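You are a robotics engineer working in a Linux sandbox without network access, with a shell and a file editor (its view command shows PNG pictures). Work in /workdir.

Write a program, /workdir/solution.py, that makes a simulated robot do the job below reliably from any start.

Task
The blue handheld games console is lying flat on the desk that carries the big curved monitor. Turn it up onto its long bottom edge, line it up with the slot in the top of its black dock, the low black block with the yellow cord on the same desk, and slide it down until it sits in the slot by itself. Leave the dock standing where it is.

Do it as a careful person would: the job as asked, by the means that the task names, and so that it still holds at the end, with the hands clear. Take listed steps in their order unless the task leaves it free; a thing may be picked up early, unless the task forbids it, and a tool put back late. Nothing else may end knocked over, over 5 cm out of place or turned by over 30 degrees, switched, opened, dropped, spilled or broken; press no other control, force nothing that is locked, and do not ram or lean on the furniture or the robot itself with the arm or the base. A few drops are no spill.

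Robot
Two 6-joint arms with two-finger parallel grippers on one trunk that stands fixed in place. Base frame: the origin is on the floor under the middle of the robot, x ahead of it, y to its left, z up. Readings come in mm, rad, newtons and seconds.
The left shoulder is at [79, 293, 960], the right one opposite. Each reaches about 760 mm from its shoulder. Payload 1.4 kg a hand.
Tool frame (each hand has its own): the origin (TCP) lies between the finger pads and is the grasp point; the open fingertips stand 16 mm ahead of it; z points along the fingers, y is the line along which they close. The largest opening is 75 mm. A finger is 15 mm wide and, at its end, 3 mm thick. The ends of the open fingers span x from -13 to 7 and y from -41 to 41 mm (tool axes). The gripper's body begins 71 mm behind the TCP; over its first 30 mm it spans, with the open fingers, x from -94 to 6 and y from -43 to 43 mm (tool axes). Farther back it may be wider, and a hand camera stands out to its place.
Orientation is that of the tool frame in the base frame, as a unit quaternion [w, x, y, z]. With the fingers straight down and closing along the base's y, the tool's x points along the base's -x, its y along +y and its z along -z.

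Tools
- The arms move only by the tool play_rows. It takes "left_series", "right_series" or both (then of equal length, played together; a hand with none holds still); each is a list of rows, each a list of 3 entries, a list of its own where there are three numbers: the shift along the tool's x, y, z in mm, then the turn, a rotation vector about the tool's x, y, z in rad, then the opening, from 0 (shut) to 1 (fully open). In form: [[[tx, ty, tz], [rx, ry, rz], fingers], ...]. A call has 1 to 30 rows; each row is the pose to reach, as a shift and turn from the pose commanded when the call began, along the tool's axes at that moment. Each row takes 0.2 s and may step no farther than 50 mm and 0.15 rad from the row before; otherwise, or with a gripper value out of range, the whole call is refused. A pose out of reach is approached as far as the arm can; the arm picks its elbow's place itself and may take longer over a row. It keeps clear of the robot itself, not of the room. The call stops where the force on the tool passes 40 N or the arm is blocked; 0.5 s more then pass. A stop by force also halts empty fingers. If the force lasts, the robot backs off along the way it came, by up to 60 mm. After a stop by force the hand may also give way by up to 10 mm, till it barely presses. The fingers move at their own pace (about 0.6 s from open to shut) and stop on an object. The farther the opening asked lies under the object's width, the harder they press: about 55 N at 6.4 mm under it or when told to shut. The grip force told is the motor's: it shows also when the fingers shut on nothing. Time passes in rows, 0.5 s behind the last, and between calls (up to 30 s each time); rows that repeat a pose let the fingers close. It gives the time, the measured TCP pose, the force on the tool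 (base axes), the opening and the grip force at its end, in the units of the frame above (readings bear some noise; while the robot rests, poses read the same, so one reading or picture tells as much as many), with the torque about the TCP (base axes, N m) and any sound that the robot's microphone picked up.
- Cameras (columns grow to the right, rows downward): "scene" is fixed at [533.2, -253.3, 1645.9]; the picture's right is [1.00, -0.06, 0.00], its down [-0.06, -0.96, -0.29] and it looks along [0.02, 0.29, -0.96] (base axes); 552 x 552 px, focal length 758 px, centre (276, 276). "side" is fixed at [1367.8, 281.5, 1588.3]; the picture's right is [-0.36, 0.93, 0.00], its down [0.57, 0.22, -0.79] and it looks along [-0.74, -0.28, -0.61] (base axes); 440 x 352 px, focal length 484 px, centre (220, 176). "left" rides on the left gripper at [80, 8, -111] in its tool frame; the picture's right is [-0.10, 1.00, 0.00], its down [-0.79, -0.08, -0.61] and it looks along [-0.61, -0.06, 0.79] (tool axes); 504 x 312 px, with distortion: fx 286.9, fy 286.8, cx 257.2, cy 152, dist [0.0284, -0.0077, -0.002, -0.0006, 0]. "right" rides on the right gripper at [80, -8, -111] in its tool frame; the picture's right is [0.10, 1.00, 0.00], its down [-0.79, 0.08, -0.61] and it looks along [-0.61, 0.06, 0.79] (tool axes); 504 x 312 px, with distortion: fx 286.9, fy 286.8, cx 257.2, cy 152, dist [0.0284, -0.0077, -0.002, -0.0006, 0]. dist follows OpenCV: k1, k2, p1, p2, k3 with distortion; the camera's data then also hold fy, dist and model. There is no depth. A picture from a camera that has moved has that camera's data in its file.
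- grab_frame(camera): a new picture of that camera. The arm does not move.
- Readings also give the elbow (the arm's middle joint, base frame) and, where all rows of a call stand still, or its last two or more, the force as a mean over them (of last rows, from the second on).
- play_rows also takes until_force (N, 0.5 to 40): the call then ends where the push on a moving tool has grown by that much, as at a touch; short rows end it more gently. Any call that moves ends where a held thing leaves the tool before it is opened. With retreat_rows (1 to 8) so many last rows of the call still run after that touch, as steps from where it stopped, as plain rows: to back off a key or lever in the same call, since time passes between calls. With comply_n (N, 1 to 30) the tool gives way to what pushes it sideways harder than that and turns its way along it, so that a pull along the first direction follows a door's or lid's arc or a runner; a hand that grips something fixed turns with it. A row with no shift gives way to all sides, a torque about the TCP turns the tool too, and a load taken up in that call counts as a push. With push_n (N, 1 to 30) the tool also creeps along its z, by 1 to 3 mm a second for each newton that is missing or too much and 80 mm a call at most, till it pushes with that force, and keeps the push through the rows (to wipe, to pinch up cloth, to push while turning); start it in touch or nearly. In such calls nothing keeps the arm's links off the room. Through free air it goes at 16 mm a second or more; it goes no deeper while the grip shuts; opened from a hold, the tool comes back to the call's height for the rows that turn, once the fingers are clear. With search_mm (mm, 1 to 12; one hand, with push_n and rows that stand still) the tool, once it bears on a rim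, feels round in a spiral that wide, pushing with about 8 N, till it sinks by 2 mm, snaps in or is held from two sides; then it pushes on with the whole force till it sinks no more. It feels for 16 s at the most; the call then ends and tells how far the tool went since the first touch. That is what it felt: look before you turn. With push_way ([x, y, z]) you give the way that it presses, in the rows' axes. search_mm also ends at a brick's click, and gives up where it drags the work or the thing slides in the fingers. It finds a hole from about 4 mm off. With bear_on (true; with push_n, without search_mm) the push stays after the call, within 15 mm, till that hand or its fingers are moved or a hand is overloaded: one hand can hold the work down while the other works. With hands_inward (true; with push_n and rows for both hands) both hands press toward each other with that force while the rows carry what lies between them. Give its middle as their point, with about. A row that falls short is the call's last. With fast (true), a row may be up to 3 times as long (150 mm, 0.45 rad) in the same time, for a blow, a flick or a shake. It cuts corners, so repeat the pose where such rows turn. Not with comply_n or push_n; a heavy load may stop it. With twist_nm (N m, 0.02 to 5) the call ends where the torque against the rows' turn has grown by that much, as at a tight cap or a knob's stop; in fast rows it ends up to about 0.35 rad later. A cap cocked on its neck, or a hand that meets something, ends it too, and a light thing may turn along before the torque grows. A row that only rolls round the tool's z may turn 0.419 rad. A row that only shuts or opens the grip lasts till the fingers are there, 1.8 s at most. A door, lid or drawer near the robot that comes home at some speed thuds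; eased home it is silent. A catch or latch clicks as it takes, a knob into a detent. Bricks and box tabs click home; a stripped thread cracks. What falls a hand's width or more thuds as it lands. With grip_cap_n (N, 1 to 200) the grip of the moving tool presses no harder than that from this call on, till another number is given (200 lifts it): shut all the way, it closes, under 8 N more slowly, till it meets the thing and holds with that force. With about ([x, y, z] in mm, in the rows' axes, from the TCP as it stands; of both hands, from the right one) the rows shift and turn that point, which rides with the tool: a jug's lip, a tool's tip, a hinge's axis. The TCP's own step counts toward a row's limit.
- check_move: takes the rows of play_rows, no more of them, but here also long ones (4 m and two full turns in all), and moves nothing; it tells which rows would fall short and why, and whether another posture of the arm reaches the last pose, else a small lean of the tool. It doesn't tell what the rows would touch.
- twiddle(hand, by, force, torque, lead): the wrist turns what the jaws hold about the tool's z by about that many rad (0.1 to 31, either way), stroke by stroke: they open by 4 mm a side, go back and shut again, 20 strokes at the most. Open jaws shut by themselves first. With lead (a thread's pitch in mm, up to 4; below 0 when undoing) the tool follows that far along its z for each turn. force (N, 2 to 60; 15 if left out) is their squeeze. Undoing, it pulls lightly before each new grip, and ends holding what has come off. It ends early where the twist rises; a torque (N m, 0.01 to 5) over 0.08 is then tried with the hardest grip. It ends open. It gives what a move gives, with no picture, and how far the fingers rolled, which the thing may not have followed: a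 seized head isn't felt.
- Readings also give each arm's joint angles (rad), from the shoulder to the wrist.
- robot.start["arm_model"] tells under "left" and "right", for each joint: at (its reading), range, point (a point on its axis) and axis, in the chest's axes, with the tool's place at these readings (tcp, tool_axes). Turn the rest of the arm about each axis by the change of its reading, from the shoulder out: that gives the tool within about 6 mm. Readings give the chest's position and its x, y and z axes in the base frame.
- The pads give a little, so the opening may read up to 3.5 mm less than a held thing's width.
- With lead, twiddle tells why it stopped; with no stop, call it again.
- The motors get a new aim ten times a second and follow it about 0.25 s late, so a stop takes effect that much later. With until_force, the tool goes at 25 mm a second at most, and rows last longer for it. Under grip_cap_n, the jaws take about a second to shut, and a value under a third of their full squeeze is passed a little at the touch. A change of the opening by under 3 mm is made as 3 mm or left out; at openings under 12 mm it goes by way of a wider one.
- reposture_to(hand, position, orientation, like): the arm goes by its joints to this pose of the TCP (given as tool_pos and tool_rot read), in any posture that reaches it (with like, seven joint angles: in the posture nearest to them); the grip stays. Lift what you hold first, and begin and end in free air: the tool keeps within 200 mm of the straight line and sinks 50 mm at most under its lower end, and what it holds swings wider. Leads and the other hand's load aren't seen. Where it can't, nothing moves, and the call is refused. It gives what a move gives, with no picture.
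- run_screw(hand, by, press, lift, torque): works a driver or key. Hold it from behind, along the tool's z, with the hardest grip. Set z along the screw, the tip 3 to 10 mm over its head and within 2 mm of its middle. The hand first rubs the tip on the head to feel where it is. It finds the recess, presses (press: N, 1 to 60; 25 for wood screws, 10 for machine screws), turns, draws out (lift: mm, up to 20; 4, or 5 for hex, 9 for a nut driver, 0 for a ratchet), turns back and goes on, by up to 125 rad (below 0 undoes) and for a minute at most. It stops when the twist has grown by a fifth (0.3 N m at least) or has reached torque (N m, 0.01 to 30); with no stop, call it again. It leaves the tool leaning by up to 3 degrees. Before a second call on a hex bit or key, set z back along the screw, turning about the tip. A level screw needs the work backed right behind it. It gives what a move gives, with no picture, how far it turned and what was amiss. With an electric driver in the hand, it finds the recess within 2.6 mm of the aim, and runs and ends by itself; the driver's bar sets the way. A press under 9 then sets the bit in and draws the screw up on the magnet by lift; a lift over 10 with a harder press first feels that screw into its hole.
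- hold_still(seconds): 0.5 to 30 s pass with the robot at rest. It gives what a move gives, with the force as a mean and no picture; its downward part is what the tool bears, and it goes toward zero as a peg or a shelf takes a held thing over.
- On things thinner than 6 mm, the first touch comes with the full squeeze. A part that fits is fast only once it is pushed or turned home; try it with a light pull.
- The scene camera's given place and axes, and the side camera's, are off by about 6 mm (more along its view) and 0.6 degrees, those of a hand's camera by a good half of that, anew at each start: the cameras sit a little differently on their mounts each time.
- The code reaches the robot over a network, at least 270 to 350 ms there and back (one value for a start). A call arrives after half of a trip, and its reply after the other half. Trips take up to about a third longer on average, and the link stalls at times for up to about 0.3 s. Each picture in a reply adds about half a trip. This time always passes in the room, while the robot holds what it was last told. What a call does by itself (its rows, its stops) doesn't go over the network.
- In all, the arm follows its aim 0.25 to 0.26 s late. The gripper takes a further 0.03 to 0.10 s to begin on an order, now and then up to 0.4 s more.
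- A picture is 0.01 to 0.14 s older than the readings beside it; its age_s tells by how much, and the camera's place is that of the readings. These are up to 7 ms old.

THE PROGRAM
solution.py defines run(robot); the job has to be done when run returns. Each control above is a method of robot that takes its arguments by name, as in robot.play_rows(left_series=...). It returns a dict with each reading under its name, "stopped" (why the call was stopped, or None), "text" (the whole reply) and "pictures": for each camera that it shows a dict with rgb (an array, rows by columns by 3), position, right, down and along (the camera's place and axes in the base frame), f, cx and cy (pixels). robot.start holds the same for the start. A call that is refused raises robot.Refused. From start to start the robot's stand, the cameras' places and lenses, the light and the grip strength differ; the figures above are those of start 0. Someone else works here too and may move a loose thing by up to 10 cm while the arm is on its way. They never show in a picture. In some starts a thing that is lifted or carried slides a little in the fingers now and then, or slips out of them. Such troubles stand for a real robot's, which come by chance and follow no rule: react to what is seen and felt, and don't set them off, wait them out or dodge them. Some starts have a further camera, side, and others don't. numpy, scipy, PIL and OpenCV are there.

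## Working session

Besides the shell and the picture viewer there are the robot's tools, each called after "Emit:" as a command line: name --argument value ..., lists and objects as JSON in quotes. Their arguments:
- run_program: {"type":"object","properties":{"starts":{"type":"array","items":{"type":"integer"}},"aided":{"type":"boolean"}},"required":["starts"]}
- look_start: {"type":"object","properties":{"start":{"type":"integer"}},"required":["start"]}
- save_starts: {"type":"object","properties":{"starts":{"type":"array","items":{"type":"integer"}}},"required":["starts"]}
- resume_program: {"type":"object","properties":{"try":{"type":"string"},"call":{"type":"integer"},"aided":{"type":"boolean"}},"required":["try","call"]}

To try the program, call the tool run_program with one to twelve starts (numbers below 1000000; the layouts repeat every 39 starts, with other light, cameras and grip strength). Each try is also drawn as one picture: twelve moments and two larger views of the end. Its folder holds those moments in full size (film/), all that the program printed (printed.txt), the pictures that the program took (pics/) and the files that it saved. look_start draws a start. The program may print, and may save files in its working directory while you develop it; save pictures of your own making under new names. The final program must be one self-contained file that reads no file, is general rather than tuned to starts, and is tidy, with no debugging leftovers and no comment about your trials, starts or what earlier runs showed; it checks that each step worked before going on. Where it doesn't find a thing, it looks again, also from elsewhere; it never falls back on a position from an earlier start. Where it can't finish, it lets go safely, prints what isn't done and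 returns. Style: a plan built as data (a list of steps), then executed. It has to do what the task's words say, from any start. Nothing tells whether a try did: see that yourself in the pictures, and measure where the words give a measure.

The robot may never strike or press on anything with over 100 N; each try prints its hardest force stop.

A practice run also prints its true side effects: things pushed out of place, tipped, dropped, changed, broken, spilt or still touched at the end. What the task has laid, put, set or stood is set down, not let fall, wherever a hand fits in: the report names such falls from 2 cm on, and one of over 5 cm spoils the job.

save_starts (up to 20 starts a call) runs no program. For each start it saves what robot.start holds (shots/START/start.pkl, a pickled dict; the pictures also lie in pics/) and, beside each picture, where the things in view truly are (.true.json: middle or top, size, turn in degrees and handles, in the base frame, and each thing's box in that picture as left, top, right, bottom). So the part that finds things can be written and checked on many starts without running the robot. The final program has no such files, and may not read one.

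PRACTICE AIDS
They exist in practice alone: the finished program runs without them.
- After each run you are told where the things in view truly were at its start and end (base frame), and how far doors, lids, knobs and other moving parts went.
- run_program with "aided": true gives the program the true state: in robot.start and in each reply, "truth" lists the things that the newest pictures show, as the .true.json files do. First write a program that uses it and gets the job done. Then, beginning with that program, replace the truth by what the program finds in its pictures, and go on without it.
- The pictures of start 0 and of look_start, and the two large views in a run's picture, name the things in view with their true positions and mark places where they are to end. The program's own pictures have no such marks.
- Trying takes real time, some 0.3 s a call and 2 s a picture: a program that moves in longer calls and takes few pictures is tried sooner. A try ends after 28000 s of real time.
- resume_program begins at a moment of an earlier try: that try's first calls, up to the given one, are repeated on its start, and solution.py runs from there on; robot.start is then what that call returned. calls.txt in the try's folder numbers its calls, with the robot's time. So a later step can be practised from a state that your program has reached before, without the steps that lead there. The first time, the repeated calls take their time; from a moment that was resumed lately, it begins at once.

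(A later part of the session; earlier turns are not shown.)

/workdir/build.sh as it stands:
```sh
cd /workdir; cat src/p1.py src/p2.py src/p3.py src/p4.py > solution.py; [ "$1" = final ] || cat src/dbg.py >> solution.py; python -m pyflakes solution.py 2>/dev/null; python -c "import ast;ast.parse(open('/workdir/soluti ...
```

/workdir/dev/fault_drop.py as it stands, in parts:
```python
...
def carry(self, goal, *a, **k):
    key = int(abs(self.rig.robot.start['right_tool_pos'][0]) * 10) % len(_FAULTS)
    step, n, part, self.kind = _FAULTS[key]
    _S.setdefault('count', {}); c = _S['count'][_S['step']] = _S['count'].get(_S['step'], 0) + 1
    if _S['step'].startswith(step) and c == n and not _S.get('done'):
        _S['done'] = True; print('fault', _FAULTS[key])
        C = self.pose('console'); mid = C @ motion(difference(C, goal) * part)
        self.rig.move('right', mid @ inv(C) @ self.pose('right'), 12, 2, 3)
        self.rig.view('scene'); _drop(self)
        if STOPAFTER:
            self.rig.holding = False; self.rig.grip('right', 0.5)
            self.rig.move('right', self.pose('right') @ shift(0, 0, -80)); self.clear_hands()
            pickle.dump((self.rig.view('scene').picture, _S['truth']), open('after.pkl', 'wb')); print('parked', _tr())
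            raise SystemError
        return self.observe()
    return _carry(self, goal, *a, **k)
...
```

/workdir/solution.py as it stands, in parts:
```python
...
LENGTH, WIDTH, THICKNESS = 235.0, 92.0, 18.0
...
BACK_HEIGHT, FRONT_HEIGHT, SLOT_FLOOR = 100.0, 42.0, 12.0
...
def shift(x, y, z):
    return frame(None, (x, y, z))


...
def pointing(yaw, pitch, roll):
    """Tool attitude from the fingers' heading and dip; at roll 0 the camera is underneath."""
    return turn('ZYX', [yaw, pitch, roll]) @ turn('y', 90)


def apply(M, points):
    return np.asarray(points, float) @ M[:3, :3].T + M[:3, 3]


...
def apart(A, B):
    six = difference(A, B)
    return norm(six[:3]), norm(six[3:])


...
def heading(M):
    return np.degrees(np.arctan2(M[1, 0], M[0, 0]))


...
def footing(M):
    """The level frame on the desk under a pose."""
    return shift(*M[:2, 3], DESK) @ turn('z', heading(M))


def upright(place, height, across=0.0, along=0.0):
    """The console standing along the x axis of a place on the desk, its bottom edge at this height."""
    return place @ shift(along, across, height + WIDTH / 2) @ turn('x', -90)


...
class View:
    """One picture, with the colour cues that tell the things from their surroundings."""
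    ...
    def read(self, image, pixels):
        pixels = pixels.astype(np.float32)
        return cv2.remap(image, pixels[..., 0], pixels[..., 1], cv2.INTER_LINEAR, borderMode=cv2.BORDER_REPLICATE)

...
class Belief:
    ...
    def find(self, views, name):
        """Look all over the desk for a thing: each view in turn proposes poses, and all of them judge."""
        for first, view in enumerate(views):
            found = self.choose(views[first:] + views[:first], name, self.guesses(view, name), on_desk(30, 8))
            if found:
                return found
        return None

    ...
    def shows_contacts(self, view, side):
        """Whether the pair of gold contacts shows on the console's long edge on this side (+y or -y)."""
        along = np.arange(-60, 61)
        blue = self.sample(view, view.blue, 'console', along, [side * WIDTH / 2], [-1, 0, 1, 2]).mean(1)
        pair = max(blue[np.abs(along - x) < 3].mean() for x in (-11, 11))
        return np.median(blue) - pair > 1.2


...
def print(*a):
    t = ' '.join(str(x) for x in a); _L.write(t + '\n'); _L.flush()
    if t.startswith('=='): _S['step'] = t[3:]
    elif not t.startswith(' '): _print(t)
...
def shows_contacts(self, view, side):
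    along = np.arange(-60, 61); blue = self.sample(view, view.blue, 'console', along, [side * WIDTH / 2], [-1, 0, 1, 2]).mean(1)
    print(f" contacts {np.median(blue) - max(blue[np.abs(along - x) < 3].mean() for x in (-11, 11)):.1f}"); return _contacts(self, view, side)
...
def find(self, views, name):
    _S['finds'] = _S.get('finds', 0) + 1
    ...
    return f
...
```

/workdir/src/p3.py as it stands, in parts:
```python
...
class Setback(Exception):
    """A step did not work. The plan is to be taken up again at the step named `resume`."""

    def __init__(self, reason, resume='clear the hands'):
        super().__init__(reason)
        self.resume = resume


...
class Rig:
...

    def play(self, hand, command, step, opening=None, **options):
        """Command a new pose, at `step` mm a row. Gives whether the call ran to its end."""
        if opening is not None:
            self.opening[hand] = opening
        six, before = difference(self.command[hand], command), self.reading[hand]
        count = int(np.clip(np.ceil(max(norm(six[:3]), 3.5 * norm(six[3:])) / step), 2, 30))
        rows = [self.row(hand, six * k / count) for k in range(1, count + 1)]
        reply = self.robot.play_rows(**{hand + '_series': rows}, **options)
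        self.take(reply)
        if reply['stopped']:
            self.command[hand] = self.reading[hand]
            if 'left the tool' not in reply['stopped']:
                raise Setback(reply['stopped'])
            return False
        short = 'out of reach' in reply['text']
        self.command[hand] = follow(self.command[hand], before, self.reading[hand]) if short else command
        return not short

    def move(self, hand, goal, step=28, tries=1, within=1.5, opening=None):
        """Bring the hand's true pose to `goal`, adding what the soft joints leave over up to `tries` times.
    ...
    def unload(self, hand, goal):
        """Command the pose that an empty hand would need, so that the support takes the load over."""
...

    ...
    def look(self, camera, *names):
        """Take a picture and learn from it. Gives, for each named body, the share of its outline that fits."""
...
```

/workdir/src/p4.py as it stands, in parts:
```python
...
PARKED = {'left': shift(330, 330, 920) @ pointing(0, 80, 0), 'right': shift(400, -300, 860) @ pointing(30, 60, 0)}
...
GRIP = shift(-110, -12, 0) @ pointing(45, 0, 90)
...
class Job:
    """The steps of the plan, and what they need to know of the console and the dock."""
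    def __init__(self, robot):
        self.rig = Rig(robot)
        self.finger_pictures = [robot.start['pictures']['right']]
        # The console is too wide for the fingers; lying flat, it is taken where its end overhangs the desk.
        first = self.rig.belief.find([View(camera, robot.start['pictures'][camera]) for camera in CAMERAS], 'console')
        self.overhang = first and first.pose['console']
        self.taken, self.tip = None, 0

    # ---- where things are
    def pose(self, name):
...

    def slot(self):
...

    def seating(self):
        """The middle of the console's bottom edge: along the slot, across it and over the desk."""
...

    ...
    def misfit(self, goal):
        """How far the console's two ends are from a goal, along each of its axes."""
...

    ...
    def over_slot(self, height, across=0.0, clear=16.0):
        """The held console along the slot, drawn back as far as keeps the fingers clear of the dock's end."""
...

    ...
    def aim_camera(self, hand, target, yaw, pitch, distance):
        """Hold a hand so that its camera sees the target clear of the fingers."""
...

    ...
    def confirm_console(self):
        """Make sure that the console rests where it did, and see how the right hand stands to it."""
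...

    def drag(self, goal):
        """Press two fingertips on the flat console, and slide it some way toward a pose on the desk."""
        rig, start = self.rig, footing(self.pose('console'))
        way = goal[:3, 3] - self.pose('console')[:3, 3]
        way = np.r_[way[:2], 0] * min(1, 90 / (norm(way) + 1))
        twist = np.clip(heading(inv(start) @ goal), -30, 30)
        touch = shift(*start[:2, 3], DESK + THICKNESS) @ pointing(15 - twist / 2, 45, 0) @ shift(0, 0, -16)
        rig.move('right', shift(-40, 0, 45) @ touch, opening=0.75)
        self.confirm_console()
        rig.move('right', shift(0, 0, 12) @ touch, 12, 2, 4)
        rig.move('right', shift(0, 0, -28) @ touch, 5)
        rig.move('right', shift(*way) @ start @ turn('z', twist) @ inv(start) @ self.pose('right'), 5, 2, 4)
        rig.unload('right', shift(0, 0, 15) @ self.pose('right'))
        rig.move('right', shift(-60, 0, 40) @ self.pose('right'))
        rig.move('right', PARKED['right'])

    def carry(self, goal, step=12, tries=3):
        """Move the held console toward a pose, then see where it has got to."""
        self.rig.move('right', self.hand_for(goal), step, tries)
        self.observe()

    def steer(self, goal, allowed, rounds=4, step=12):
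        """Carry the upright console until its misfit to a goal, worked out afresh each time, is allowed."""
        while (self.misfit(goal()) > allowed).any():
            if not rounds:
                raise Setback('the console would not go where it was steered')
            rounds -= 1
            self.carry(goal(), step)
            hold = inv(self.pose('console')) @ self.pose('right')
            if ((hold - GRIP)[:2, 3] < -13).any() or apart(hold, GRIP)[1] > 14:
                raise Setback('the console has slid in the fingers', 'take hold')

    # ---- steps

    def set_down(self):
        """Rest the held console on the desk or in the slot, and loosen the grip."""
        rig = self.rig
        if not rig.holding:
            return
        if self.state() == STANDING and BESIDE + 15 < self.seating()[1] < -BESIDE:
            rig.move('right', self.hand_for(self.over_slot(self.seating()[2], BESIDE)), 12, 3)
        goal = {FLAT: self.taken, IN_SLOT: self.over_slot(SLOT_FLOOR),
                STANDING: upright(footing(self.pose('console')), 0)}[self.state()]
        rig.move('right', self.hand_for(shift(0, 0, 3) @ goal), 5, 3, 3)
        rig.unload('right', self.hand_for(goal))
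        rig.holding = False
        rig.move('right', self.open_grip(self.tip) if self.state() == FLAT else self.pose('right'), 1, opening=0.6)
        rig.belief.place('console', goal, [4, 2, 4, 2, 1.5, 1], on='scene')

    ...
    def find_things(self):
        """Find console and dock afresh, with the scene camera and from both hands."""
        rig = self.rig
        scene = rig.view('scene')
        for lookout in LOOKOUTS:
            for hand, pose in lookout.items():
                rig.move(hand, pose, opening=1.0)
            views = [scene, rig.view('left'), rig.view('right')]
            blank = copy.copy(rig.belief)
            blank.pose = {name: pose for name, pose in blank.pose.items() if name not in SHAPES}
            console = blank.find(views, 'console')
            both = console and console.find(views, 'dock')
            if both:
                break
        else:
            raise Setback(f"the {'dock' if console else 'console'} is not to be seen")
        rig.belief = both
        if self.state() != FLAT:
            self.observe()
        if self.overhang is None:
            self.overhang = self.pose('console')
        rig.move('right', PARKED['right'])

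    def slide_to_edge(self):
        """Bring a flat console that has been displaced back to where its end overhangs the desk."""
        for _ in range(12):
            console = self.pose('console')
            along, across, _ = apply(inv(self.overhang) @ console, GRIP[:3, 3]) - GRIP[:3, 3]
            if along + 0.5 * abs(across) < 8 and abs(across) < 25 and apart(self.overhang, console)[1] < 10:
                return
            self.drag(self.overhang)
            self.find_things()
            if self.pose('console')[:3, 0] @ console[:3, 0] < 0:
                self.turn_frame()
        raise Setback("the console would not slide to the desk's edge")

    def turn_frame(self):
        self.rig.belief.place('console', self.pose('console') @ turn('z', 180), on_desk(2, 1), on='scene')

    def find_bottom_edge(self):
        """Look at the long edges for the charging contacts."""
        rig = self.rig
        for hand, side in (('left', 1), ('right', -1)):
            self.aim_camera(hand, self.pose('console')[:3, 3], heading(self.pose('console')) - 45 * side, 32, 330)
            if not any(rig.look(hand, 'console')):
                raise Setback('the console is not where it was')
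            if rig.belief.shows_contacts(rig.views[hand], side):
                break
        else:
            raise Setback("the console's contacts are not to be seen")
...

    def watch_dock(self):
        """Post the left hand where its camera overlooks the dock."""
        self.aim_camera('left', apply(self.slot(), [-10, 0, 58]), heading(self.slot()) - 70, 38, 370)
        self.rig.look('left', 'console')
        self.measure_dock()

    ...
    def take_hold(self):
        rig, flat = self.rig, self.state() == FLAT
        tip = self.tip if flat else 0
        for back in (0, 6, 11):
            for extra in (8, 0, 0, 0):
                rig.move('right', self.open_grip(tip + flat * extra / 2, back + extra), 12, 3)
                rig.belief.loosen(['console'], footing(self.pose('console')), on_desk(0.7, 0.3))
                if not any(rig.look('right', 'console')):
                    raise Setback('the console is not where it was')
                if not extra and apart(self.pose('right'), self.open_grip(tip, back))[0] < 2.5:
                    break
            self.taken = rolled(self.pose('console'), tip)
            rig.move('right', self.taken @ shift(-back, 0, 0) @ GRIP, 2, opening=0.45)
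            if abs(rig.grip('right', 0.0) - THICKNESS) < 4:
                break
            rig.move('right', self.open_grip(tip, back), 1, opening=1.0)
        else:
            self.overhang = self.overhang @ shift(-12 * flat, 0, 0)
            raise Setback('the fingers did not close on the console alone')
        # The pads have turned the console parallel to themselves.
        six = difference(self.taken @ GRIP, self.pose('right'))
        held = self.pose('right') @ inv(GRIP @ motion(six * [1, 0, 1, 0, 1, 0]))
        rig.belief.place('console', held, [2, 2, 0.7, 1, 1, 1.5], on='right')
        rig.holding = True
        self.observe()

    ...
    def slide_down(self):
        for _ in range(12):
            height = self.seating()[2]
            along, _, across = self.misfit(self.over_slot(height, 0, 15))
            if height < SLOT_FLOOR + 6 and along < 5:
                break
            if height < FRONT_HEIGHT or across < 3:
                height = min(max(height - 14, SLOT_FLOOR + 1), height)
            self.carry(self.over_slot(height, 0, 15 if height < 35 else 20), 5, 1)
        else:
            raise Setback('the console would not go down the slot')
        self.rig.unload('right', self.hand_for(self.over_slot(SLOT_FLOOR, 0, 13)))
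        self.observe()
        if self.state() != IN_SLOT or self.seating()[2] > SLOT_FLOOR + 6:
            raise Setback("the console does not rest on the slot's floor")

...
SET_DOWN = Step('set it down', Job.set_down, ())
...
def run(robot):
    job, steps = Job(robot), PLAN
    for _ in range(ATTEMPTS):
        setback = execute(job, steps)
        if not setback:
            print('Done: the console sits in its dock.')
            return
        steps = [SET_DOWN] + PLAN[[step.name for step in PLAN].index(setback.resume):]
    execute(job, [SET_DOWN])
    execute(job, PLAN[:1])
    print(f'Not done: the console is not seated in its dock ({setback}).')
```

```bash
cd /workdir; for s in 0 2 1; do echo start $s; grep -v "^  #\|^clock\| find\|   left" runs/019_start$s/log.txt | cut -c1-200 | tail -n +5; done
```

```text
start 0
   right at [ 584. -157.  766.] cmd [ 25.8 -13.9 -43.2] moved [ 26.6 -12.2 -42.7] off [-0.6  2.1 -0.2] [ 0.8 -0.5  0.2] F [-8.1, -3.4, 1.6] gap 52.9 q4 0.62 t 26.6   
   right at [ 606. -152.  755.] cmd [-14.    5.3 -75.5] moved [ 21.8  -5.9 -11.1] off [35.2 -9.1 64.2] [-2.  -7.3 -0.3] F [-2.4, -0.8, 17.3] gap 52.9 q4 0.41 t 30.1   
   right at [ 630. -152.  756.] cmd [ 21.6 -19.3  -0. ] moved [ 20.6 -11.6   0.6] off [34.2 -1.4 64.8] [-2.1 -7.4  0.3] F [-12.0, -1.4, 16.9] gap 52.9 q4 0.52 t 32.2   
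   right at [ 634. -154.  756.] cmd [ 1.  -7.7 -0. ] moved [ 2.7 -3.2  0. ] off [35.9  3.1 64.8] [-2.  -7.6  0.7] F [-7.2, 0.9, 15.5] gap 52.9 q4 0.54 t 33.5   
   right at [ 634. -155.  756.] cmd [-1.7 -4.5  0. ] moved [ 0.2 -1.  -0.1] off [37.7  6.7 64.7] [-1.9 -7.7  1.2] F [-1.4, 3.0, 17.2] gap 52.9 q4 0.54 t 34.8   
   right at [ 631. -153.  762.] cmd [37.7  6.7 74.7] moved [-2.   3.3  6.6] off [-2.   3.3 -3.4] [0.3 0.4 0.3] F [-7.6, -2.1, -1.1] gap 52.9 q4 0.55 t 41.3   
   right at [ 590. -155.  805.] cmd [-35.3  18.8  50. ] moved [-37.3  17.4  42.1] off [ -4.    1.9 -11.3] [0.8 1.4 0.3] F [12.4, 3.8, -1.3] gap 52.9 q4 0.52 t 42.8   
   right at [ 404. -298.  872.] cmd [-235.8  -37.1   61.5] moved [-231.4  -39.4   67.3] off [ 0.5 -0.4 -5.5] [0.2 0.5 0.2] F [5.0, 0.0, -0.2] gap 52.9 q4 0.29 t 45.5   
own (50, 0) 0 70 -> [51.  7.  0.] 1.0
   right at [ 602. -153.  814.] cmd [246.6  34.9 -60.9] moved [243.5  35.5 -58.1] off [-3.1  0.6  2.8] [ 0.4 -0.2  0. ] F [-15.3, -5.9, -0.8] gap 52.9 q4 0.85 t 51.6   
   right at [ 625. -149.  784.] cmd [ 30.6 -16.2 -46.6] moved [ 21.6  -6.8 -30.3] off [-3.1  0.6  2.8] [ 0.4 -0.2  0. ] F [-1.7, 0.2, 1.8] gap 52.9 q4 1.05 t 54.6  SHORT (row 4: the arm is stretched; 
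   right at [ 654. -149.  764.] cmd [ -4.2  -2.3 -91.3] moved [ 25.9 -13.9 -19.1] off [ 27. -11.  75.] [-2.1 -7.  -0.3] F [-5.7, -1.4, 17.1] gap 52.9 q4 0.77 t 58.7   
   right at [ 658. -122.  761.] cmd [ 1.4 38.4  0. ] moved [16.5 22.  -3. ] off [ 42.1 -27.3  72. ] [ -3.2 -11.3  -2.5] F [7.8, -0.5, 11.5] gap 52.5 q4 0.56 t 61.8   
   right at [ 651. -118.  759.] cmd [-15.1  16.3   0. ] moved [-4.6  6.4 -2.5] off [ 52.6 -37.3  69.5] [ -4.3 -13.6  -2.9] F [9.8, -1.6, 9.3] gap 52.5 q4 0.39 t 63.7   
   right at [ 641. -106.  758.] cmd [-10.5   9.9   0. ] moved [-3.8 15.2 -0.6] off [ 59.3 -32.   68.9] [ -4.1 -14.9  -2.8] F [7.2, -1.7, 9.0] gap 52.5 q4 0.30 t 65.1   
   right at [ 636. -111.  764.] cmd [ 59.3 -32.   78.9] moved [-5.9 -1.7  5.8] off [-5.9 -1.7 -4.2] [ 0.2  0.7 -0.1] F [0.6, -0.2, -0.8] gap 52.9 q4 0.31 t 72.0   
   right at [ 596. -112.  811.] cmd [-35.3  18.8  50. ] moved [-36.2  17.9  47.2] off [-6.8 -2.6 -7. ] [0.3 1.3 0. ] F [10.5, 3.6, -1.6] gap 52.9 q4 0.30 t 73.6   
   right at [ 405. -296.  874.] cmd [-260.5  -73.6   56. ] moved [-255.2  -72.6   62.9] off [-1.5 -1.6 -0.1] [-0.2 -0.1 -0.1] F [3.5, -0.4, -0.7] gap 52.9 q4 0.29 t 76.6   
own (0, 40) 15 70 -> [21. 29.  0.] -6.0
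   right at [ 615. -127.  821.] cmd [280.7  53.2 -62.1] moved [265.   50.4 -53.3] off [0. 0. 0.] [-0. -0.  0.] F [-7.1, -2.6, 0.9] gap 52.9 q4 1.07 t 83.1  SHORT (row 11: the arm can't take that pose 
   right at [ 616. -127.  820.] cmd [ 51.1 -22.  -46.3] moved [ 0.9 -0.2 -0.4] off [ 0. -0.  0.] [0. 0. 0.] F [-0.9, -2.1, 1.0] gap 52.9 q4 1.09 t 85.7  SHORT (row 1: the arm can't take that pose from
   right at [ 619. -127.  805.] cmd [  36.9  -14.7 -120.9] moved [  2.5  -1.3 -15.7] off [ 0. -0.  0.] [0. 0. 0.] F [0.2, 0.4, 1.7] gap 52.9 q4 1.04 t 87.3  SHORT (row 4: the arm can't take that pose 
   right at [ 620. -144.  797.] cmd [ -5.3 -35.8   0. ] moved [ -6.6 -16.   -7.5] off [ 0. -0.  0.] [0. 0. 0.] F [0.9, 0.9, -0.3] gap 52.9 q4 1.07 t 89.6  SHORT (row 7: the arm can't take that pose fr
   right at [ 626. -152.  800.] cmd [  1.2 -19.8  -0. ] moved [  1.2 -10.1   2.9] off [ 0. -0.  0.] [0. 0. 0.] F [-1.8, 0.2, 0.3] gap 52.9 q4 1.07 t 91.2  SHORT (row 3: the arm can't take that pose fr
   right at [ 629. -163.  800.] cmd [ 0.1 -9.7  0. ] moved [ -2.5 -10.7  -0.3] off [-2.6 -1.  -0.3] [-0.1 -0.1 -0.3] F [-1.8, -0.7, 0.7] gap 52.9 q4 1.08 t 92.5   
   right at [ 628. -165.  803.] cmd [-2.6 -1.   9.7] moved [-2.3 -1.5  3.3] off [-2.3 -1.5 -6.7] [ 0.   0.4 -0.1] F [0.7, 0.6, -2.2] gap 52.9 q4 1.09 t 94.2   
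   right at [ 588. -168.  851.] cmd [-35.3  18.8  50. ] moved [-36.3  16.7  48.1] off [-3.3 -3.6 -8.6] [0.4 1.  0.1] F [11.0, 1.8, 0.4] gap 52.9 q4 0.91 t 95.6   
   right at [ 414. -303.  880.] cmd [-218.6  -38.8   23.4] moved [-217.4  -37.8   28.8] off [-2.  -2.5 -3.2] [ 0.4  0.8 -0.2] F [6.3, -0.7, -0.5] gap 52.9 q4 0.32 t 98.1   
own (-40, -40) -15 70 -> [0. 0. 0.] 0.0
start 2
   right at [ 528. -102.  768.] cmd [ 29.3 -10.6 -40.4] moved [ 29.9  -6.5 -40.2] off [-3.1  9.2 -1.2] [ 1.  -0.1  1.2] F [-6.6, -3.0, 0.8] gap 53.0 q4 0.47 t 25.8   
   right at [ 530. -105.  768.] cmd [-0.5 -4.1 -0.2] moved [ 0.6 -4.  -0.2] off [-1.9  9.3 -1.2] [1.  0.1 1. ] F [-1.9, 0.0, 1.1] gap 53.0 q4 0.48 t 27.0   
   right at [553. -97. 759.] cmd [-14.4   6.9 -75. ] moved [24.3 -3.4 -9.1] off [36.8 -0.9 64.7] [-2.1 -7.5  0.1] F [-4.4, -1.3, 20.3] gap 53.0 q4 0.27 t 30.4   
   right at [581. -98. 760.] cmd [ 18.7 -20.2  -0. ] moved [ 23.7 -14.3   1.1] off [41.8  5.  65.8] [-2.9 -9.   0.7] F [-7.3, -0.6, 17.9] gap 52.8 q4 0.29 t 32.5   
   right at [581. -99. 760.] cmd [-5.  -5.9  0. ] moved [-0.5 -0.9  0.2] off [46.4 10.1 66. ] [-2.1 -9.5  1.1] F [-2.3, 4.2, 18.8] gap 52.8 q4 0.28 t 33.7   
   right at [ 580. -101.  761.] cmd [-4.5 -5.1 -0. ] moved [-1.  -0.8  0.8] off [49.9 14.3 66.8] [ -1.2 -10.4   1.5] F [-1.0, 4.4, 18.1] gap 52.6 q4 0.24 t 34.9   
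   right at [579. -98. 768.] cmd [49.9 14.3 76.8] moved [-0.   3.4  6.6] off [-0.   3.4 -3.4] [-0.  -0.4  0.5] F [-3.8, -1.6, 0.3] gap 53.0 q4 0.24 t 41.8   
   right at [536. -97. 811.] cmd [-35.3  18.8  50. ] moved [-37.9  20.4  43.6] off [-2.6  5.  -9.8] [0.6 0.8 0.7] F [1.5, 1.0, -0.1] gap 53.0 q4 0.29 t 43.2   
   right at [ 406. -290.  872.] cmd [-207.3 -106.6   56.9] moved [-204.8 -108.7   60.2] off [-0.   2.9 -6.5] [0.6 0.6 0.4] F [5.2, 0.3, -0.7] gap 53.0 q4 0.29 t 45.8   
own (50, 0) 0 70 -> [54.  6.  0.] 0.0
   right at [555. -99. 820.] cmd [221.4  97.1 -58.5] moved [220.8  98.3 -52. ] off [-0.7  1.2  6.5] [ 0.4 -0.9  0.5] F [-9.6, -5.1, -0.3] gap 53.0 q4 0.68 t 51.5   
   right at [582. -96. 770.] cmd [ 25.5 -13.8 -50.7] moved [ 26.  -10.1 -49.9] off [-0.2  4.9  7.3] [ 0.3 -0.9 -0. ] F [-8.9, -4.0, -0.5] gap 53.0 q4 0.70 t 54.5   
   right at [601. -90. 760.] cmd [-13.7   3.4 -75.8] moved [ 19.   -3.1 -10.1] off [32.6 -1.6 73. ] [-2.2 -7.  -0. ] F [-4.3, -0.4, 18.2] gap 53.0 q4 0.51 t 58.0   
   right at [609. -74. 762.] cmd [-1.3 33.2  0. ] moved [14.8  9.7  2.1] off [ 48.6 -25.1  75.1] [ -3.6 -11.3  -3.1] F [0.0, -3.4, 14.8] gap 52.6 q4 0.36 t 61.0   
   right at [603. -60. 763.] cmd [-16.1  23.5   0. ] moved [ 1.8 15.6  1.1] off [ 66.5 -33.1  76.2] [ -4.1 -15.4  -3.1] F [6.3, -3.3, 12.6] gap 52.6 q4 0.21 t 63.0   
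   right at [591. -50. 763.] cmd [-17.9   8.   -0. ] moved [-6.9 14.3  0.2] off [ 77.5 -26.7  76.4] [ -4.3 -17.8  -3.2] F [8.6, 0.3, 9.2] gap 53.0 q4 0.10 t 64.7   
   right at [586. -52. 770.] cmd [ 77.5 -26.7  86.4] moved [-4.9 -0.   7.3] off [-4.9 -0.  -2.7] [-0.3  0.6  0.2] F [-1.6, -1.1, -1.8] gap 53.0 q4 0.12 t 71.5   
   right at [550. -49. 821.] cmd [-35.3  18.8  50. ] moved [-30.1  19.7  50.8] off [ 0.4  0.9 -1.9] [0.2 0.  0.6] F [6.4, 3.3, -2.5] gap 53.0 q4 0.14 t 72.9   
   right at [ 400. -290.  871.] cmd [-245.2 -141.    47.9] moved [-245.7 -141.7   50. ] off [-0.   0.2  0.2] [-0.2  0.  -0.3] F [4.6, 0.0, -0.2] gap 53.0 q4 0.28 t 76.0   
own (0, 40) 15 70 -> [17. 29.  0.] -1.0
   right at [568. -67. 821.] cmd [255.2 115.3 -57.3] moved [252.9 117.4 -50. ] off [-2.3  2.1  7.3] [ 0.5 -0.9  0.8] F [-11.6, -6.2, -0.1] gap 53.0 q4 0.82 t 82.0   
   right at [601. -70. 775.] cmd [ 30.  -19.3 -51.4] moved [ 27.7 -18.5 -46.1] off [-2.3  2.1  7.3] [ 0.5 -0.9  0.8] F [-2.2, -2.3, 0.7] gap 53.0 q4 1.01 t 85.2  SHORT (row 6: the arm is stretched; sh
   right at [596. -65. 761.] cmd [-10.9   6.2 -80.3] moved [ -2.    6.7 -14.3] off [ 6.7  2.6 73.2] [-0.2 -2.   0.7] F [-8.9, -4.0, 20.5] gap 53.0 q4 0.80 t 88.8   
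   right at [601. -64. 765.] cmd [-48.8 -22.8  -0. ] moved [ 4.4 -0.7  4.2] off [59.9 24.7 77.4] [  0.9 -13.8   3.3] F [-4.1, 3.2, 16.6] gap 52.6 q4 0.38 t 91.9   
   right at [ 596. -108.  768.] cmd [-53.2 -22.1   0. ] moved [-24.3 -36.5   2.7] off [88.8 10.4 80.1] [ -0.5 -20.4   2.2] F [2.5, 5.6, 11.6] gap 52.4 q4 0.04 t 95.1   
   right at [ 578. -120.  767.] cmd [-28.9  14.4   0. ] moved [-22.4  -1.9  -0.2] off [95.3 -5.9 79.9] [ -2.6 -21.9   1. ] F [4.7, 2.8, 12.3] gap 52.4 q4 -0.09 t 97.3   
   right at [ 572. -122.  775.] cmd [95.3 -5.9 89.9] moved [-5.9  0.8  7.4] off [-5.9  0.8 -2.6] [-0.3  0.2  0.4] F [-0.7, -0.4, -0.2] gap 53.0 q4 -0.09 t 104.1   
   right at [ 535. -120.  825.] cmd [-35.3  18.8  50. ] moved [-31.5  19.5  49.8] off [-2.2  1.5 -2.8] [ 0.3 -0.3  0.9] F [6.2, 2.9, -3.2] gap 53.0 q4 -0.03 t 105.6   
   right at [ 404. -293.  870.] cmd [-197.6  -89.5   45.2] moved [-197.3  -91.7   45.3] off [-1.9 -0.7 -2.7] [ 0.3 -0.3  0.5] F [3.7, 1.2, 0.2] gap 53.0 q4 0.28 t 108.1   
own (-40, -40) -15 70 -> [-11. -44.   0.] 9.0
start 1
   right at [579. -60. 758.] cmd [ 24.2 -14.8 -46. ] moved [ 26.7 -13.  -46.2] off [3.9 2.4 9.5] [ 0.5 -1.5  0.2] F [-8.7, -3.7, 0.9] gap 52.9 q4 0.92 t 29.5   
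   right at [598. -55. 756.] cmd [0. 0. 0.] moved [0. 0. 0.] off [0. 0. 0.] [0. 0. 0.] F [-3.4, -0.3, 12.2] gap 52.9 q4 0.97 t 34.1   
   right at [553. -67. 754.] cmd [-35.3  18.8  50. ] moved [-45.1  10.3  -2.4] off [ -9.8  -8.5 -52.4] [ 0.4  3.7 -0.2] F [12.5, 6.6, -1.9] gap 52.9 q4 0.72 t 35.5   
   right at [ 405. -285.  879.] cmd [-242.1 -126.5  105.2] moved [-233.  -123.4  125.3] off [ -0.7  -5.3 -32.3] [ 0.6  4.4 -0.7] F [4.7, -0.1, -0.2] gap 52.9 q4 0.43 t 38.5   
push (50, 0) 0 70 -> [13.  3.  0.] 0.0
   right at [559. -57. 811.] cmd [243.1 125.9 -75.1] moved [243.  129.6 -68. ] off [-0.1  3.7  7.1] [ 0.3 -0.8  0.8] F [-14.2, -8.1, -1.5] gap 52.9 q4 0.91 t 44.7   
   right at [580. -56. 764.] cmd [ 26.5 -16.3 -51.9] moved [ 19.   -9.6 -46.9] off [-0.1  3.7  7.1] [ 0.3 -0.8  0.8] F [1.2, 1.1, -0.8] gap 52.9 q4 1.07 t 47.8  SHORT (row 6: the arm can't take that p
   right at [594. -51. 756.] cmd [0. 0. 0.] moved [ 0.1 -0.   0.1] off [ 0.1 -0.   0.1] [0. 0. 0.] F [-3.1, -0.3, 12.4] gap 52.9 q4 0.98 t 52.4   
   right at [548. -55. 754.] cmd [-35.3  18.8  50. ] moved [-42.8  17.8  -1.3] off [ -7.4  -1.1 -51.2] [0.2 3.8 0.8] F [11.5, 5.7, -1.1] gap 52.9 q4 0.75 t 53.9   
   right at [ 408. -292.  875.] cmd [-243.1 -137.9  104.8] moved [-234.5 -143.3  120.8] off [  1.2  -6.5 -35.2] [0.7 3.5 0.5] F [3.6, 0.5, -0.2] gap 52.9 q4 0.41 t 56.9   
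push (0, 40) 15 70 -> [8. 2. 0.] 1.0
   right at [565. -52. 812.] cmd [252.3 132.3 -71.1] moved [251.4 137.7 -63.4] off [-0.9  5.4  7.7] [ 0.4 -1.1  0.5] F [-13.6, -8.0, -0.4] gap 52.9 q4 0.96 t 63.0   
   right at [575. -55. 786.] cmd [ 26.5 -20.4 -52.2] moved [  8.   -6.7 -26.1] off [-0.9  5.4  7.7] [ 0.4 -1.1  0.5] F [-4.2, -1.5, 2.5] gap 52.9 q4 1.10 t 65.6  SHORT (row 3: the arm can't take that 
   right at [581. -53. 756.] cmd [0. 0. 0.] moved [0.  0.1 0. ] off [0.  0.1 0. ] [0. 0. 0.] F [-4.9, -2.1, 8.1] gap 52.9 q4 0.98 t 69.8   
   right at [536. -59. 769.] cmd [-35.3  18.8  50. ] moved [-42.8  16.3  12.4] off [ -7.4  -2.4 -37.6] [ 0.2  1.8 -0.2] F [10.5, 4.6, -2.0] gap 52.9 q4 0.75 t 71.2   
   right at [ 402. -291.  866.] cmd [-231.4 -141.2   90.7] moved [-226.9 -141.5   97.7] off [ -2.9  -2.7 -30.6] [-0.3  1.1 -0.8] F [4.3, 0.5, -0.8] gap 52.9 q4 0.35 t 74.2   
push (-40, -40) -15 70 -> [6. 2. 0.] 0.0
```

```bash
cd /workdir; python - <<'EOF'
p=open('src/p4.py').read()
a=p.index("        # The console is too wide"); b=p.index("        self.taken, self.tip")
p=p[:a]+'''        # The console is too wide for the fingers; lying flat, it is taken where its end overhangs the desk.
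        # That place is kept as the scene camera sees it, in case the console comes to lie elsewhere.
        first = self.rig.belief.find([View('scene', robot.start['pictures']['scene'])], 'console')
        self.overhang = first and inv(first.pose['scene']) @ first.pose['console']
'''+p[b:]
p=p.replace("""        if self.overhang is None:
            self.overhang = self.pose('console')
""","""        if self.overhang is None:
            self.overhang = inv(self.pose('scene')) @ self.pose('console')
""")
a=p.index("    def drag(self"); b=p.index("    def carry(self")
p=p[:a]+'''    def drag(self, spot, goal):
        """Press two fingertips on a spot of the flat console, and draw it some way toward a point."""
        rig, touch = self.rig, spot @ pointing(10, 48, 0) @ shift(0, 0, -20)
        way = (goal - spot[:3, 3])[:2]
        way *= min(1, 80 / (norm(way) + 1))
        rig.move('right', shift(-30, 0, 50) @ touch, opening=0.7)
        self.confirm_console()
        rig.move('right', shift(0, 0, 5) @ touch, 12, 2, 4)
        # The arm is a soft spring: aimed this far under the console, it presses with some 15 N.
        rig.move('right', shift(-25, 0, -70) @ touch, 6)
        for part in (0.5, 1, 1, 1):
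            rig.move('right', shift(*part * way, (self.pose('right') - touch)[2, 3]) @ touch, 5)
        rig.unload('right', shift(0, 0, 10) @ self.pose('right'))
        rig.move('right', shift(-40, 0, 50) @ self.pose('right'))
        rig.move('right', PARKED['right'])

'''+p[b:]
a=p.index("    def slide_to_edge(self"); b=p.index("    def watch_dock(self")
p=p[:a]+'''    def slide_to_edge(self):
        """Bring a flat console that has been displaced back to where its end overhangs the desk."""
        for _ in range(8):
            console, place = footing(self.pose('console')), footing(self.pose('scene') @ self.overhang)
            off = inv(place) @ console
            along, across, _ = apply(off, GRIP[:3, 3]) - GRIP[:3, 3]
            if along + 0.6 * max(across, 0) < 7 and abs(across) < 25 and abs(heading(off)) < 15:
                return
            # Drawn by its middle it shifts, drawn by its end it turns as well.
            by = np.clip(15 - off[0, 3], -85, 0) if abs(off[1, 3]) > 25 else -85
            self.drag(console @ shift(by, 0, THICKNESS), apply(place, [by - 5, 0, 0]))
            self.find_things()
        raise Setback("the console would not slide to the desk's edge", resume=None)

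    def find_bottom_edge(self):
        """Make sure that the charging contacts are on the long edge that is to go down."""
        rig = self.rig
        for yaw in (-45, -60):
            self.aim_camera('left', self.pose('console')[:3, 3], heading(self.pose('console')) + yaw, 32, 330)
            if not any(rig.look('left', 'console')):
                raise Setback('the console is not where it was')
            if rig.belief.shows_contacts(rig.views['left'], 1):
                return
        raise Setback("the console's contacts do not face the dock", resume=None)

'''+p[b:]
p=p.replace("""            self.overhang = self.overhang @ shift(-12 * flat, 0, 0)
""","""            self.overhang = self.overhang @ shift(-12 * flat, 0, 0)
""")
a=p.index("    def steer(self"); b=p.index("    # ---- steps")
p=p[:a]+'''    def check_hold(self):
        hold = inv(self.pose('console')) @ self.pose('right')
        deeper, lower, _ = (hold - GRIP)[:3, 3]
        if not -13 < deeper < 8 or lower < -13 or apart(hold, GRIP)[1] > 14:
            raise Setback('the console has slid in the fingers', 'take hold')

    def steer(self, goal, allowed, rounds=4, step=12):
        """Carry the upright console until its misfit to a goal, worked out afresh each time, is allowed."""
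        self.check_hold()
        while (self.misfit(goal()) > allowed).any():
            if not rounds:
                raise Setback('the console would not go where it was steered')
            rounds -= 1
            self.carry(goal(), step)
            self.check_hold()

'''+p[b:]
p=p.replace("""            self.carry(self.over_slot(height, 0, 15 if height < 35 else 20), 5, 1)
""","""            self.carry(self.over_slot(height, 0, 15 if height < 35 else 20), 5, 1)
            self.check_hold()
""")
p=p.replace("IN_SLOT: self.over_slot(SLOT_FLOOR),","IN_SLOT: upright(self.slot(), SLOT_FLOOR, 0, self.seating()[0]),")
p=p.replace("""        steps = [SET_DOWN] + PLAN[""","""        if not setback.resume:
            break
        steps = [SET_DOWN] + PLAN[""")
open('src/p4.py','w').write(p)
p=open('src/p3.py').read()
p=p.replace("at the step named `resume`.","at the step named `resume`, if any.").replace(", **options):","):").replace(", **options)",")")
open('src/p3.py','w').write(p)
EOF
cat > dev/h_drag.py <<'EOF'


# ---- harness: displace the console first, then let the plan cope
_ste = Job.slide_to_edge
def _displace(job):
    if not _S.get('displaced'):
        _S['displaced'] = True
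        key = int(abs(job.rig.robot.start['right_tool_pos'][0]) * 10) % 7
        moves = {3: [(0, (70, 0))], 1: [(0, (10, 75))], 6: [(0, (40, -50))], 2: [(-85, (30, 60))], 4: [(0, (-10, 80)), (-85, (30, 30))], 0: [(-85, (60, -40))]}[key]
        for by, way in moves:
            spot = footing(job.pose('console')) @ shift(by, 0, THICKNESS)
            job.drag(spot, spot[:3, 3] + [*way, 0]); job.find_things(); c = _S['truth']['handheld console']
            print('displaced', by, way, c['centre'], c['yaw'])
        _S['report'] = True
    _ste(job)
    if STOPAFTER: raise SystemError
_ft = Job.find_things
def find_things(self):
    _ft(self); c = _S['truth']['handheld console']
    if _S.get('report'): print('now', c['centre'], c['yaw'])
Job.find_things = find_things
PLAN = [s._replace(action=lambda job: (print("== slide it to the desk's edge"), _displace(job))) if 'edge' in s.name and 'slide' in s.name else s for s in PLAN]
_run2 = run
def run(robot):
    try: _run2(robot)
    except SystemError: pass
EOF
sh build.sh; sed s/STOPAFTER/False/ dev/h_drag.py >> solution.py
```

```text
(no output)
```

Emit:
run_program --starts '[0,1,2,3,8,9]' --aided true

```text
start 0: the program ran to its end; ended at 270 s after 174 calls; force stops 0; side effects: none; picture: runs/020_start0/film.png
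truly, at the start (base frame, mm): handheld console middle [640.0, -166.0, 729.0], turned 0.0 degrees; console dock slot top [628.0, 85.0, 732.0], turned 28.0 degrees; console dock middle [628.0, 85.0, 770.0], turned 28.0 degrees; curved monitor power button middle [719.0, -11.0, 901.0], slid to -0.0 (shut 0.0, open 2.0)
truly, at the end (base frame, mm): handheld console middle [625.0, 84.0, 778.0], turned 28.0 degrees; console dock slot top [628.0, 85.0, 732.0], turned 28.0 degrees; console dock middle [628.0, 85.0, 770.0], turned 28.0 degrees; curved monitor power button middle [719.0, -11.0, 901.0], slid to -0.0 (shut 0.0, open 2.0); coiled earphone lead middle [900.0, -120.0, 724.0], turned 117.0 degrees
truly, parts that move: curved monitor power button slides from 0 (shut) to 2 (open) mm: -0 at the start, -0 to -0 on the way, -0 at the end
displaced 0 (70, 0) [676.0, -168.0, 729.0] 0.0
now [649.0, -171.0, 729.0] -1.0
now [639.0, -172.0, 729.0] 0.0
Could not bring it to the dock: the console has slid in the fingers.
Done: the console sits in its dock.

start 1: the program ran to its end; ended at 195 s after 133 calls; force stops 0; side effects: none; picture: runs/020_start1/film.png
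truly, at the start (base frame, mm): handheld console middle [640.0, -66.0, 729.0], turned 0.0 degrees; console dock slot top [628.0, 185.0, 732.0], turned 28.0 degrees; console dock middle [628.0, 185.0, 770.0], turned 28.0 degrees
truly, at the end (base frame, mm): handheld console middle [629.0, 185.0, 778.0], turned 28.0 degrees; console dock slot top [628.0, 185.0, 732.0], turned 28.0 degrees; console dock middle [628.0, 185.0, 770.0], turned 28.0 degrees; coiled earphone lead middle [900.0, -20.0, 724.0], turned 117.0 degrees
truly, parts that move: curved monitor power button slides from 0 (shut) to 2 (open) mm: -0 at the start, -0 to -0 on the way, -0 at the end
displaced 0 (10, 75) [637.0, -31.0, 729.0] 4.0
now [627.0, -56.0, 729.0] -1.0
Done: the console sits in its dock.

start 2: the program ran to its end; ended at 190 s after 131 calls; force stops 0; side effects: none; picture: runs/020_start2/film.png
truly, at the start (base frame, mm): handheld console middle [590.0, -116.0, 729.0], turned 0.0 degrees; console dock slot top [578.0, 135.0, 732.0], turned 28.0 degrees; console dock middle [578.0, 135.0, 770.0], turned 28.0 degrees; curved monitor power button middle [669.0, 39.0, 901.0], slid to -0.0 (shut 0.0, open 2.0)
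truly, at the end (base frame, mm): handheld console middle [574.0, 133.0, 778.0], turned 28.0 degrees; console dock slot top [578.0, 135.0, 732.0], turned 28.0 degrees; console dock middle [578.0, 135.0, 770.0], turned 28.0 degrees; curved monitor power button middle [669.0, 39.0, 901.0], slid to -0.0 (shut 0.0, open 2.0); coiled earphone lead middle [850.0, -70.0, 724.0], turned 117.0 degrees
truly, parts that move: curved monitor power button slides from 0 (shut) to 2 (open) mm: -0 at the start, -0 to -0 on the way, -0 at the end
displaced 0 (40, -50) [603.0, -139.0, 729.0] -3.0
now [589.0, -131.0, 729.0] 2.0
Done: the console sits in its dock.

start 3: the program ran to its end; ended at 198 s after 132 calls; force stops 0; side effects: none; picture: runs/020_start3/film.png
truly, at the start (base frame, mm): handheld console middle [640.0, -116.0, 729.0], turned 0.0 degrees; console dock slot top [628.0, 135.0, 732.0], turned 28.0 degrees; console dock middle [628.0, 135.0, 770.0], turned 28.0 degrees; curved monitor power button middle [719.0, 39.0, 901.0], slid to -0.0 (shut 0.0, open 2.0)
truly, at the end (base frame, mm): handheld console middle [624.0, 130.0, 778.0], turned 27.0 degrees; console dock slot top [628.0, 135.0, 732.0], turned 28.0 degrees; console dock middle [628.0, 135.0, 770.0], turned 28.0 degrees; curved monitor power button middle [719.0, 39.0, 901.0], slid to -0.0 (shut 0.0, open 2.0)
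truly, parts that move: curved monitor power button slides from 0 (shut) to 2 (open) mm: -0 at the start, -0 to -0 on the way, -0 at the end
displaced -85 (30, 60) [648.0, -80.0, 729.0] 2.0
now [628.0, -103.0, 729.0] -1.0
Done: the console sits in its dock.

start 8: the program ran to its end; ended at 227 s after 150 calls; force stops 0; side effects: none; picture: runs/020_start8/film.png
truly, at the start (base frame, mm): handheld console middle [640.0, -166.0, 729.0], turned 0.0 degrees; console dock slot top [628.0, 85.0, 732.0], turned 28.0 degrees; console dock middle [628.0, 85.0, 770.0], turned 28.0 degrees
truly, at the end (base frame, mm): handheld console middle [625.0, 85.0, 778.0], turned 28.0 degrees; console dock slot top [628.0, 85.0, 732.0], turned 28.0 degrees; console dock middle [628.0, 85.0, 770.0], turned 28.0 degrees; curved monitor power button middle [719.0, -11.0, 901.0], slid to -0.0 (shut 0.0, open 2.0); coiled earphone lead middle [900.0, -120.0, 724.0], turned 117.0 degrees
truly, parts that move: curved monitor power button slides from 0 (shut) to 2 (open) mm: -0 at the start, -0 to -0 on the way, -0 at the end
displaced 0 (-10, 80) [628.0, -131.0, 729.0] 5.0
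displaced -85 (30, 30) [633.0, -127.0, 729.0] 5.0
now [623.0, -148.0, 729.0] -2.0
Done: the console sits in its dock.

start 9: the program ran to its end; ended at 301 s after 126 calls; force stops 0; side effects: handheld on the floor; picture: runs/020_start9/film.png
truly, at the start (base frame, mm): handheld console middle [640.0, -66.0, 729.0], turned 0.0 degrees; console dock slot top [628.0, 185.0, 732.0], turned 28.0 degrees; console dock middle [628.0, 185.0, 770.0], turned 28.0 degrees; curved monitor power button middle [719.0, 89.0, 901.0], slid to -0.0 (shut 0.0, open 2.0)
truly, at the end (base frame, mm): handheld console middle [439.0, -505.0, 9.0], turned -101.0 degrees; console dock slot top [628.0, 185.0, 732.0], turned 28.0 degrees; console dock middle [628.0, 185.0, 770.0], turned 28.0 degrees
truly, parts that move: curved monitor power button slides from 0 (shut) to 2 (open) mm: -0 at the start, -0 to -0 on the way, -0 at the end
displaced -85 (60, -40) [656.0, -84.0, 729.0] -1.0
Could not slide it to the desk's edge: the console is not to be seen.
Could not find the console and the dock: the console is not to be seen.
Could not find the console and the dock: the console is not to be seen.
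Could not find the console and the dock: the console is not to be seen.
Could not find the console and the dock: the console is not to be seen.
Could not find the console and the dock: the console is not to be seen.
Could not find the console and the dock: the console is not to be seen.
Could not find the console and the dock: the console is not to be seen.
Not done: the console is not seated in its dock (the console is not to be seen).
```

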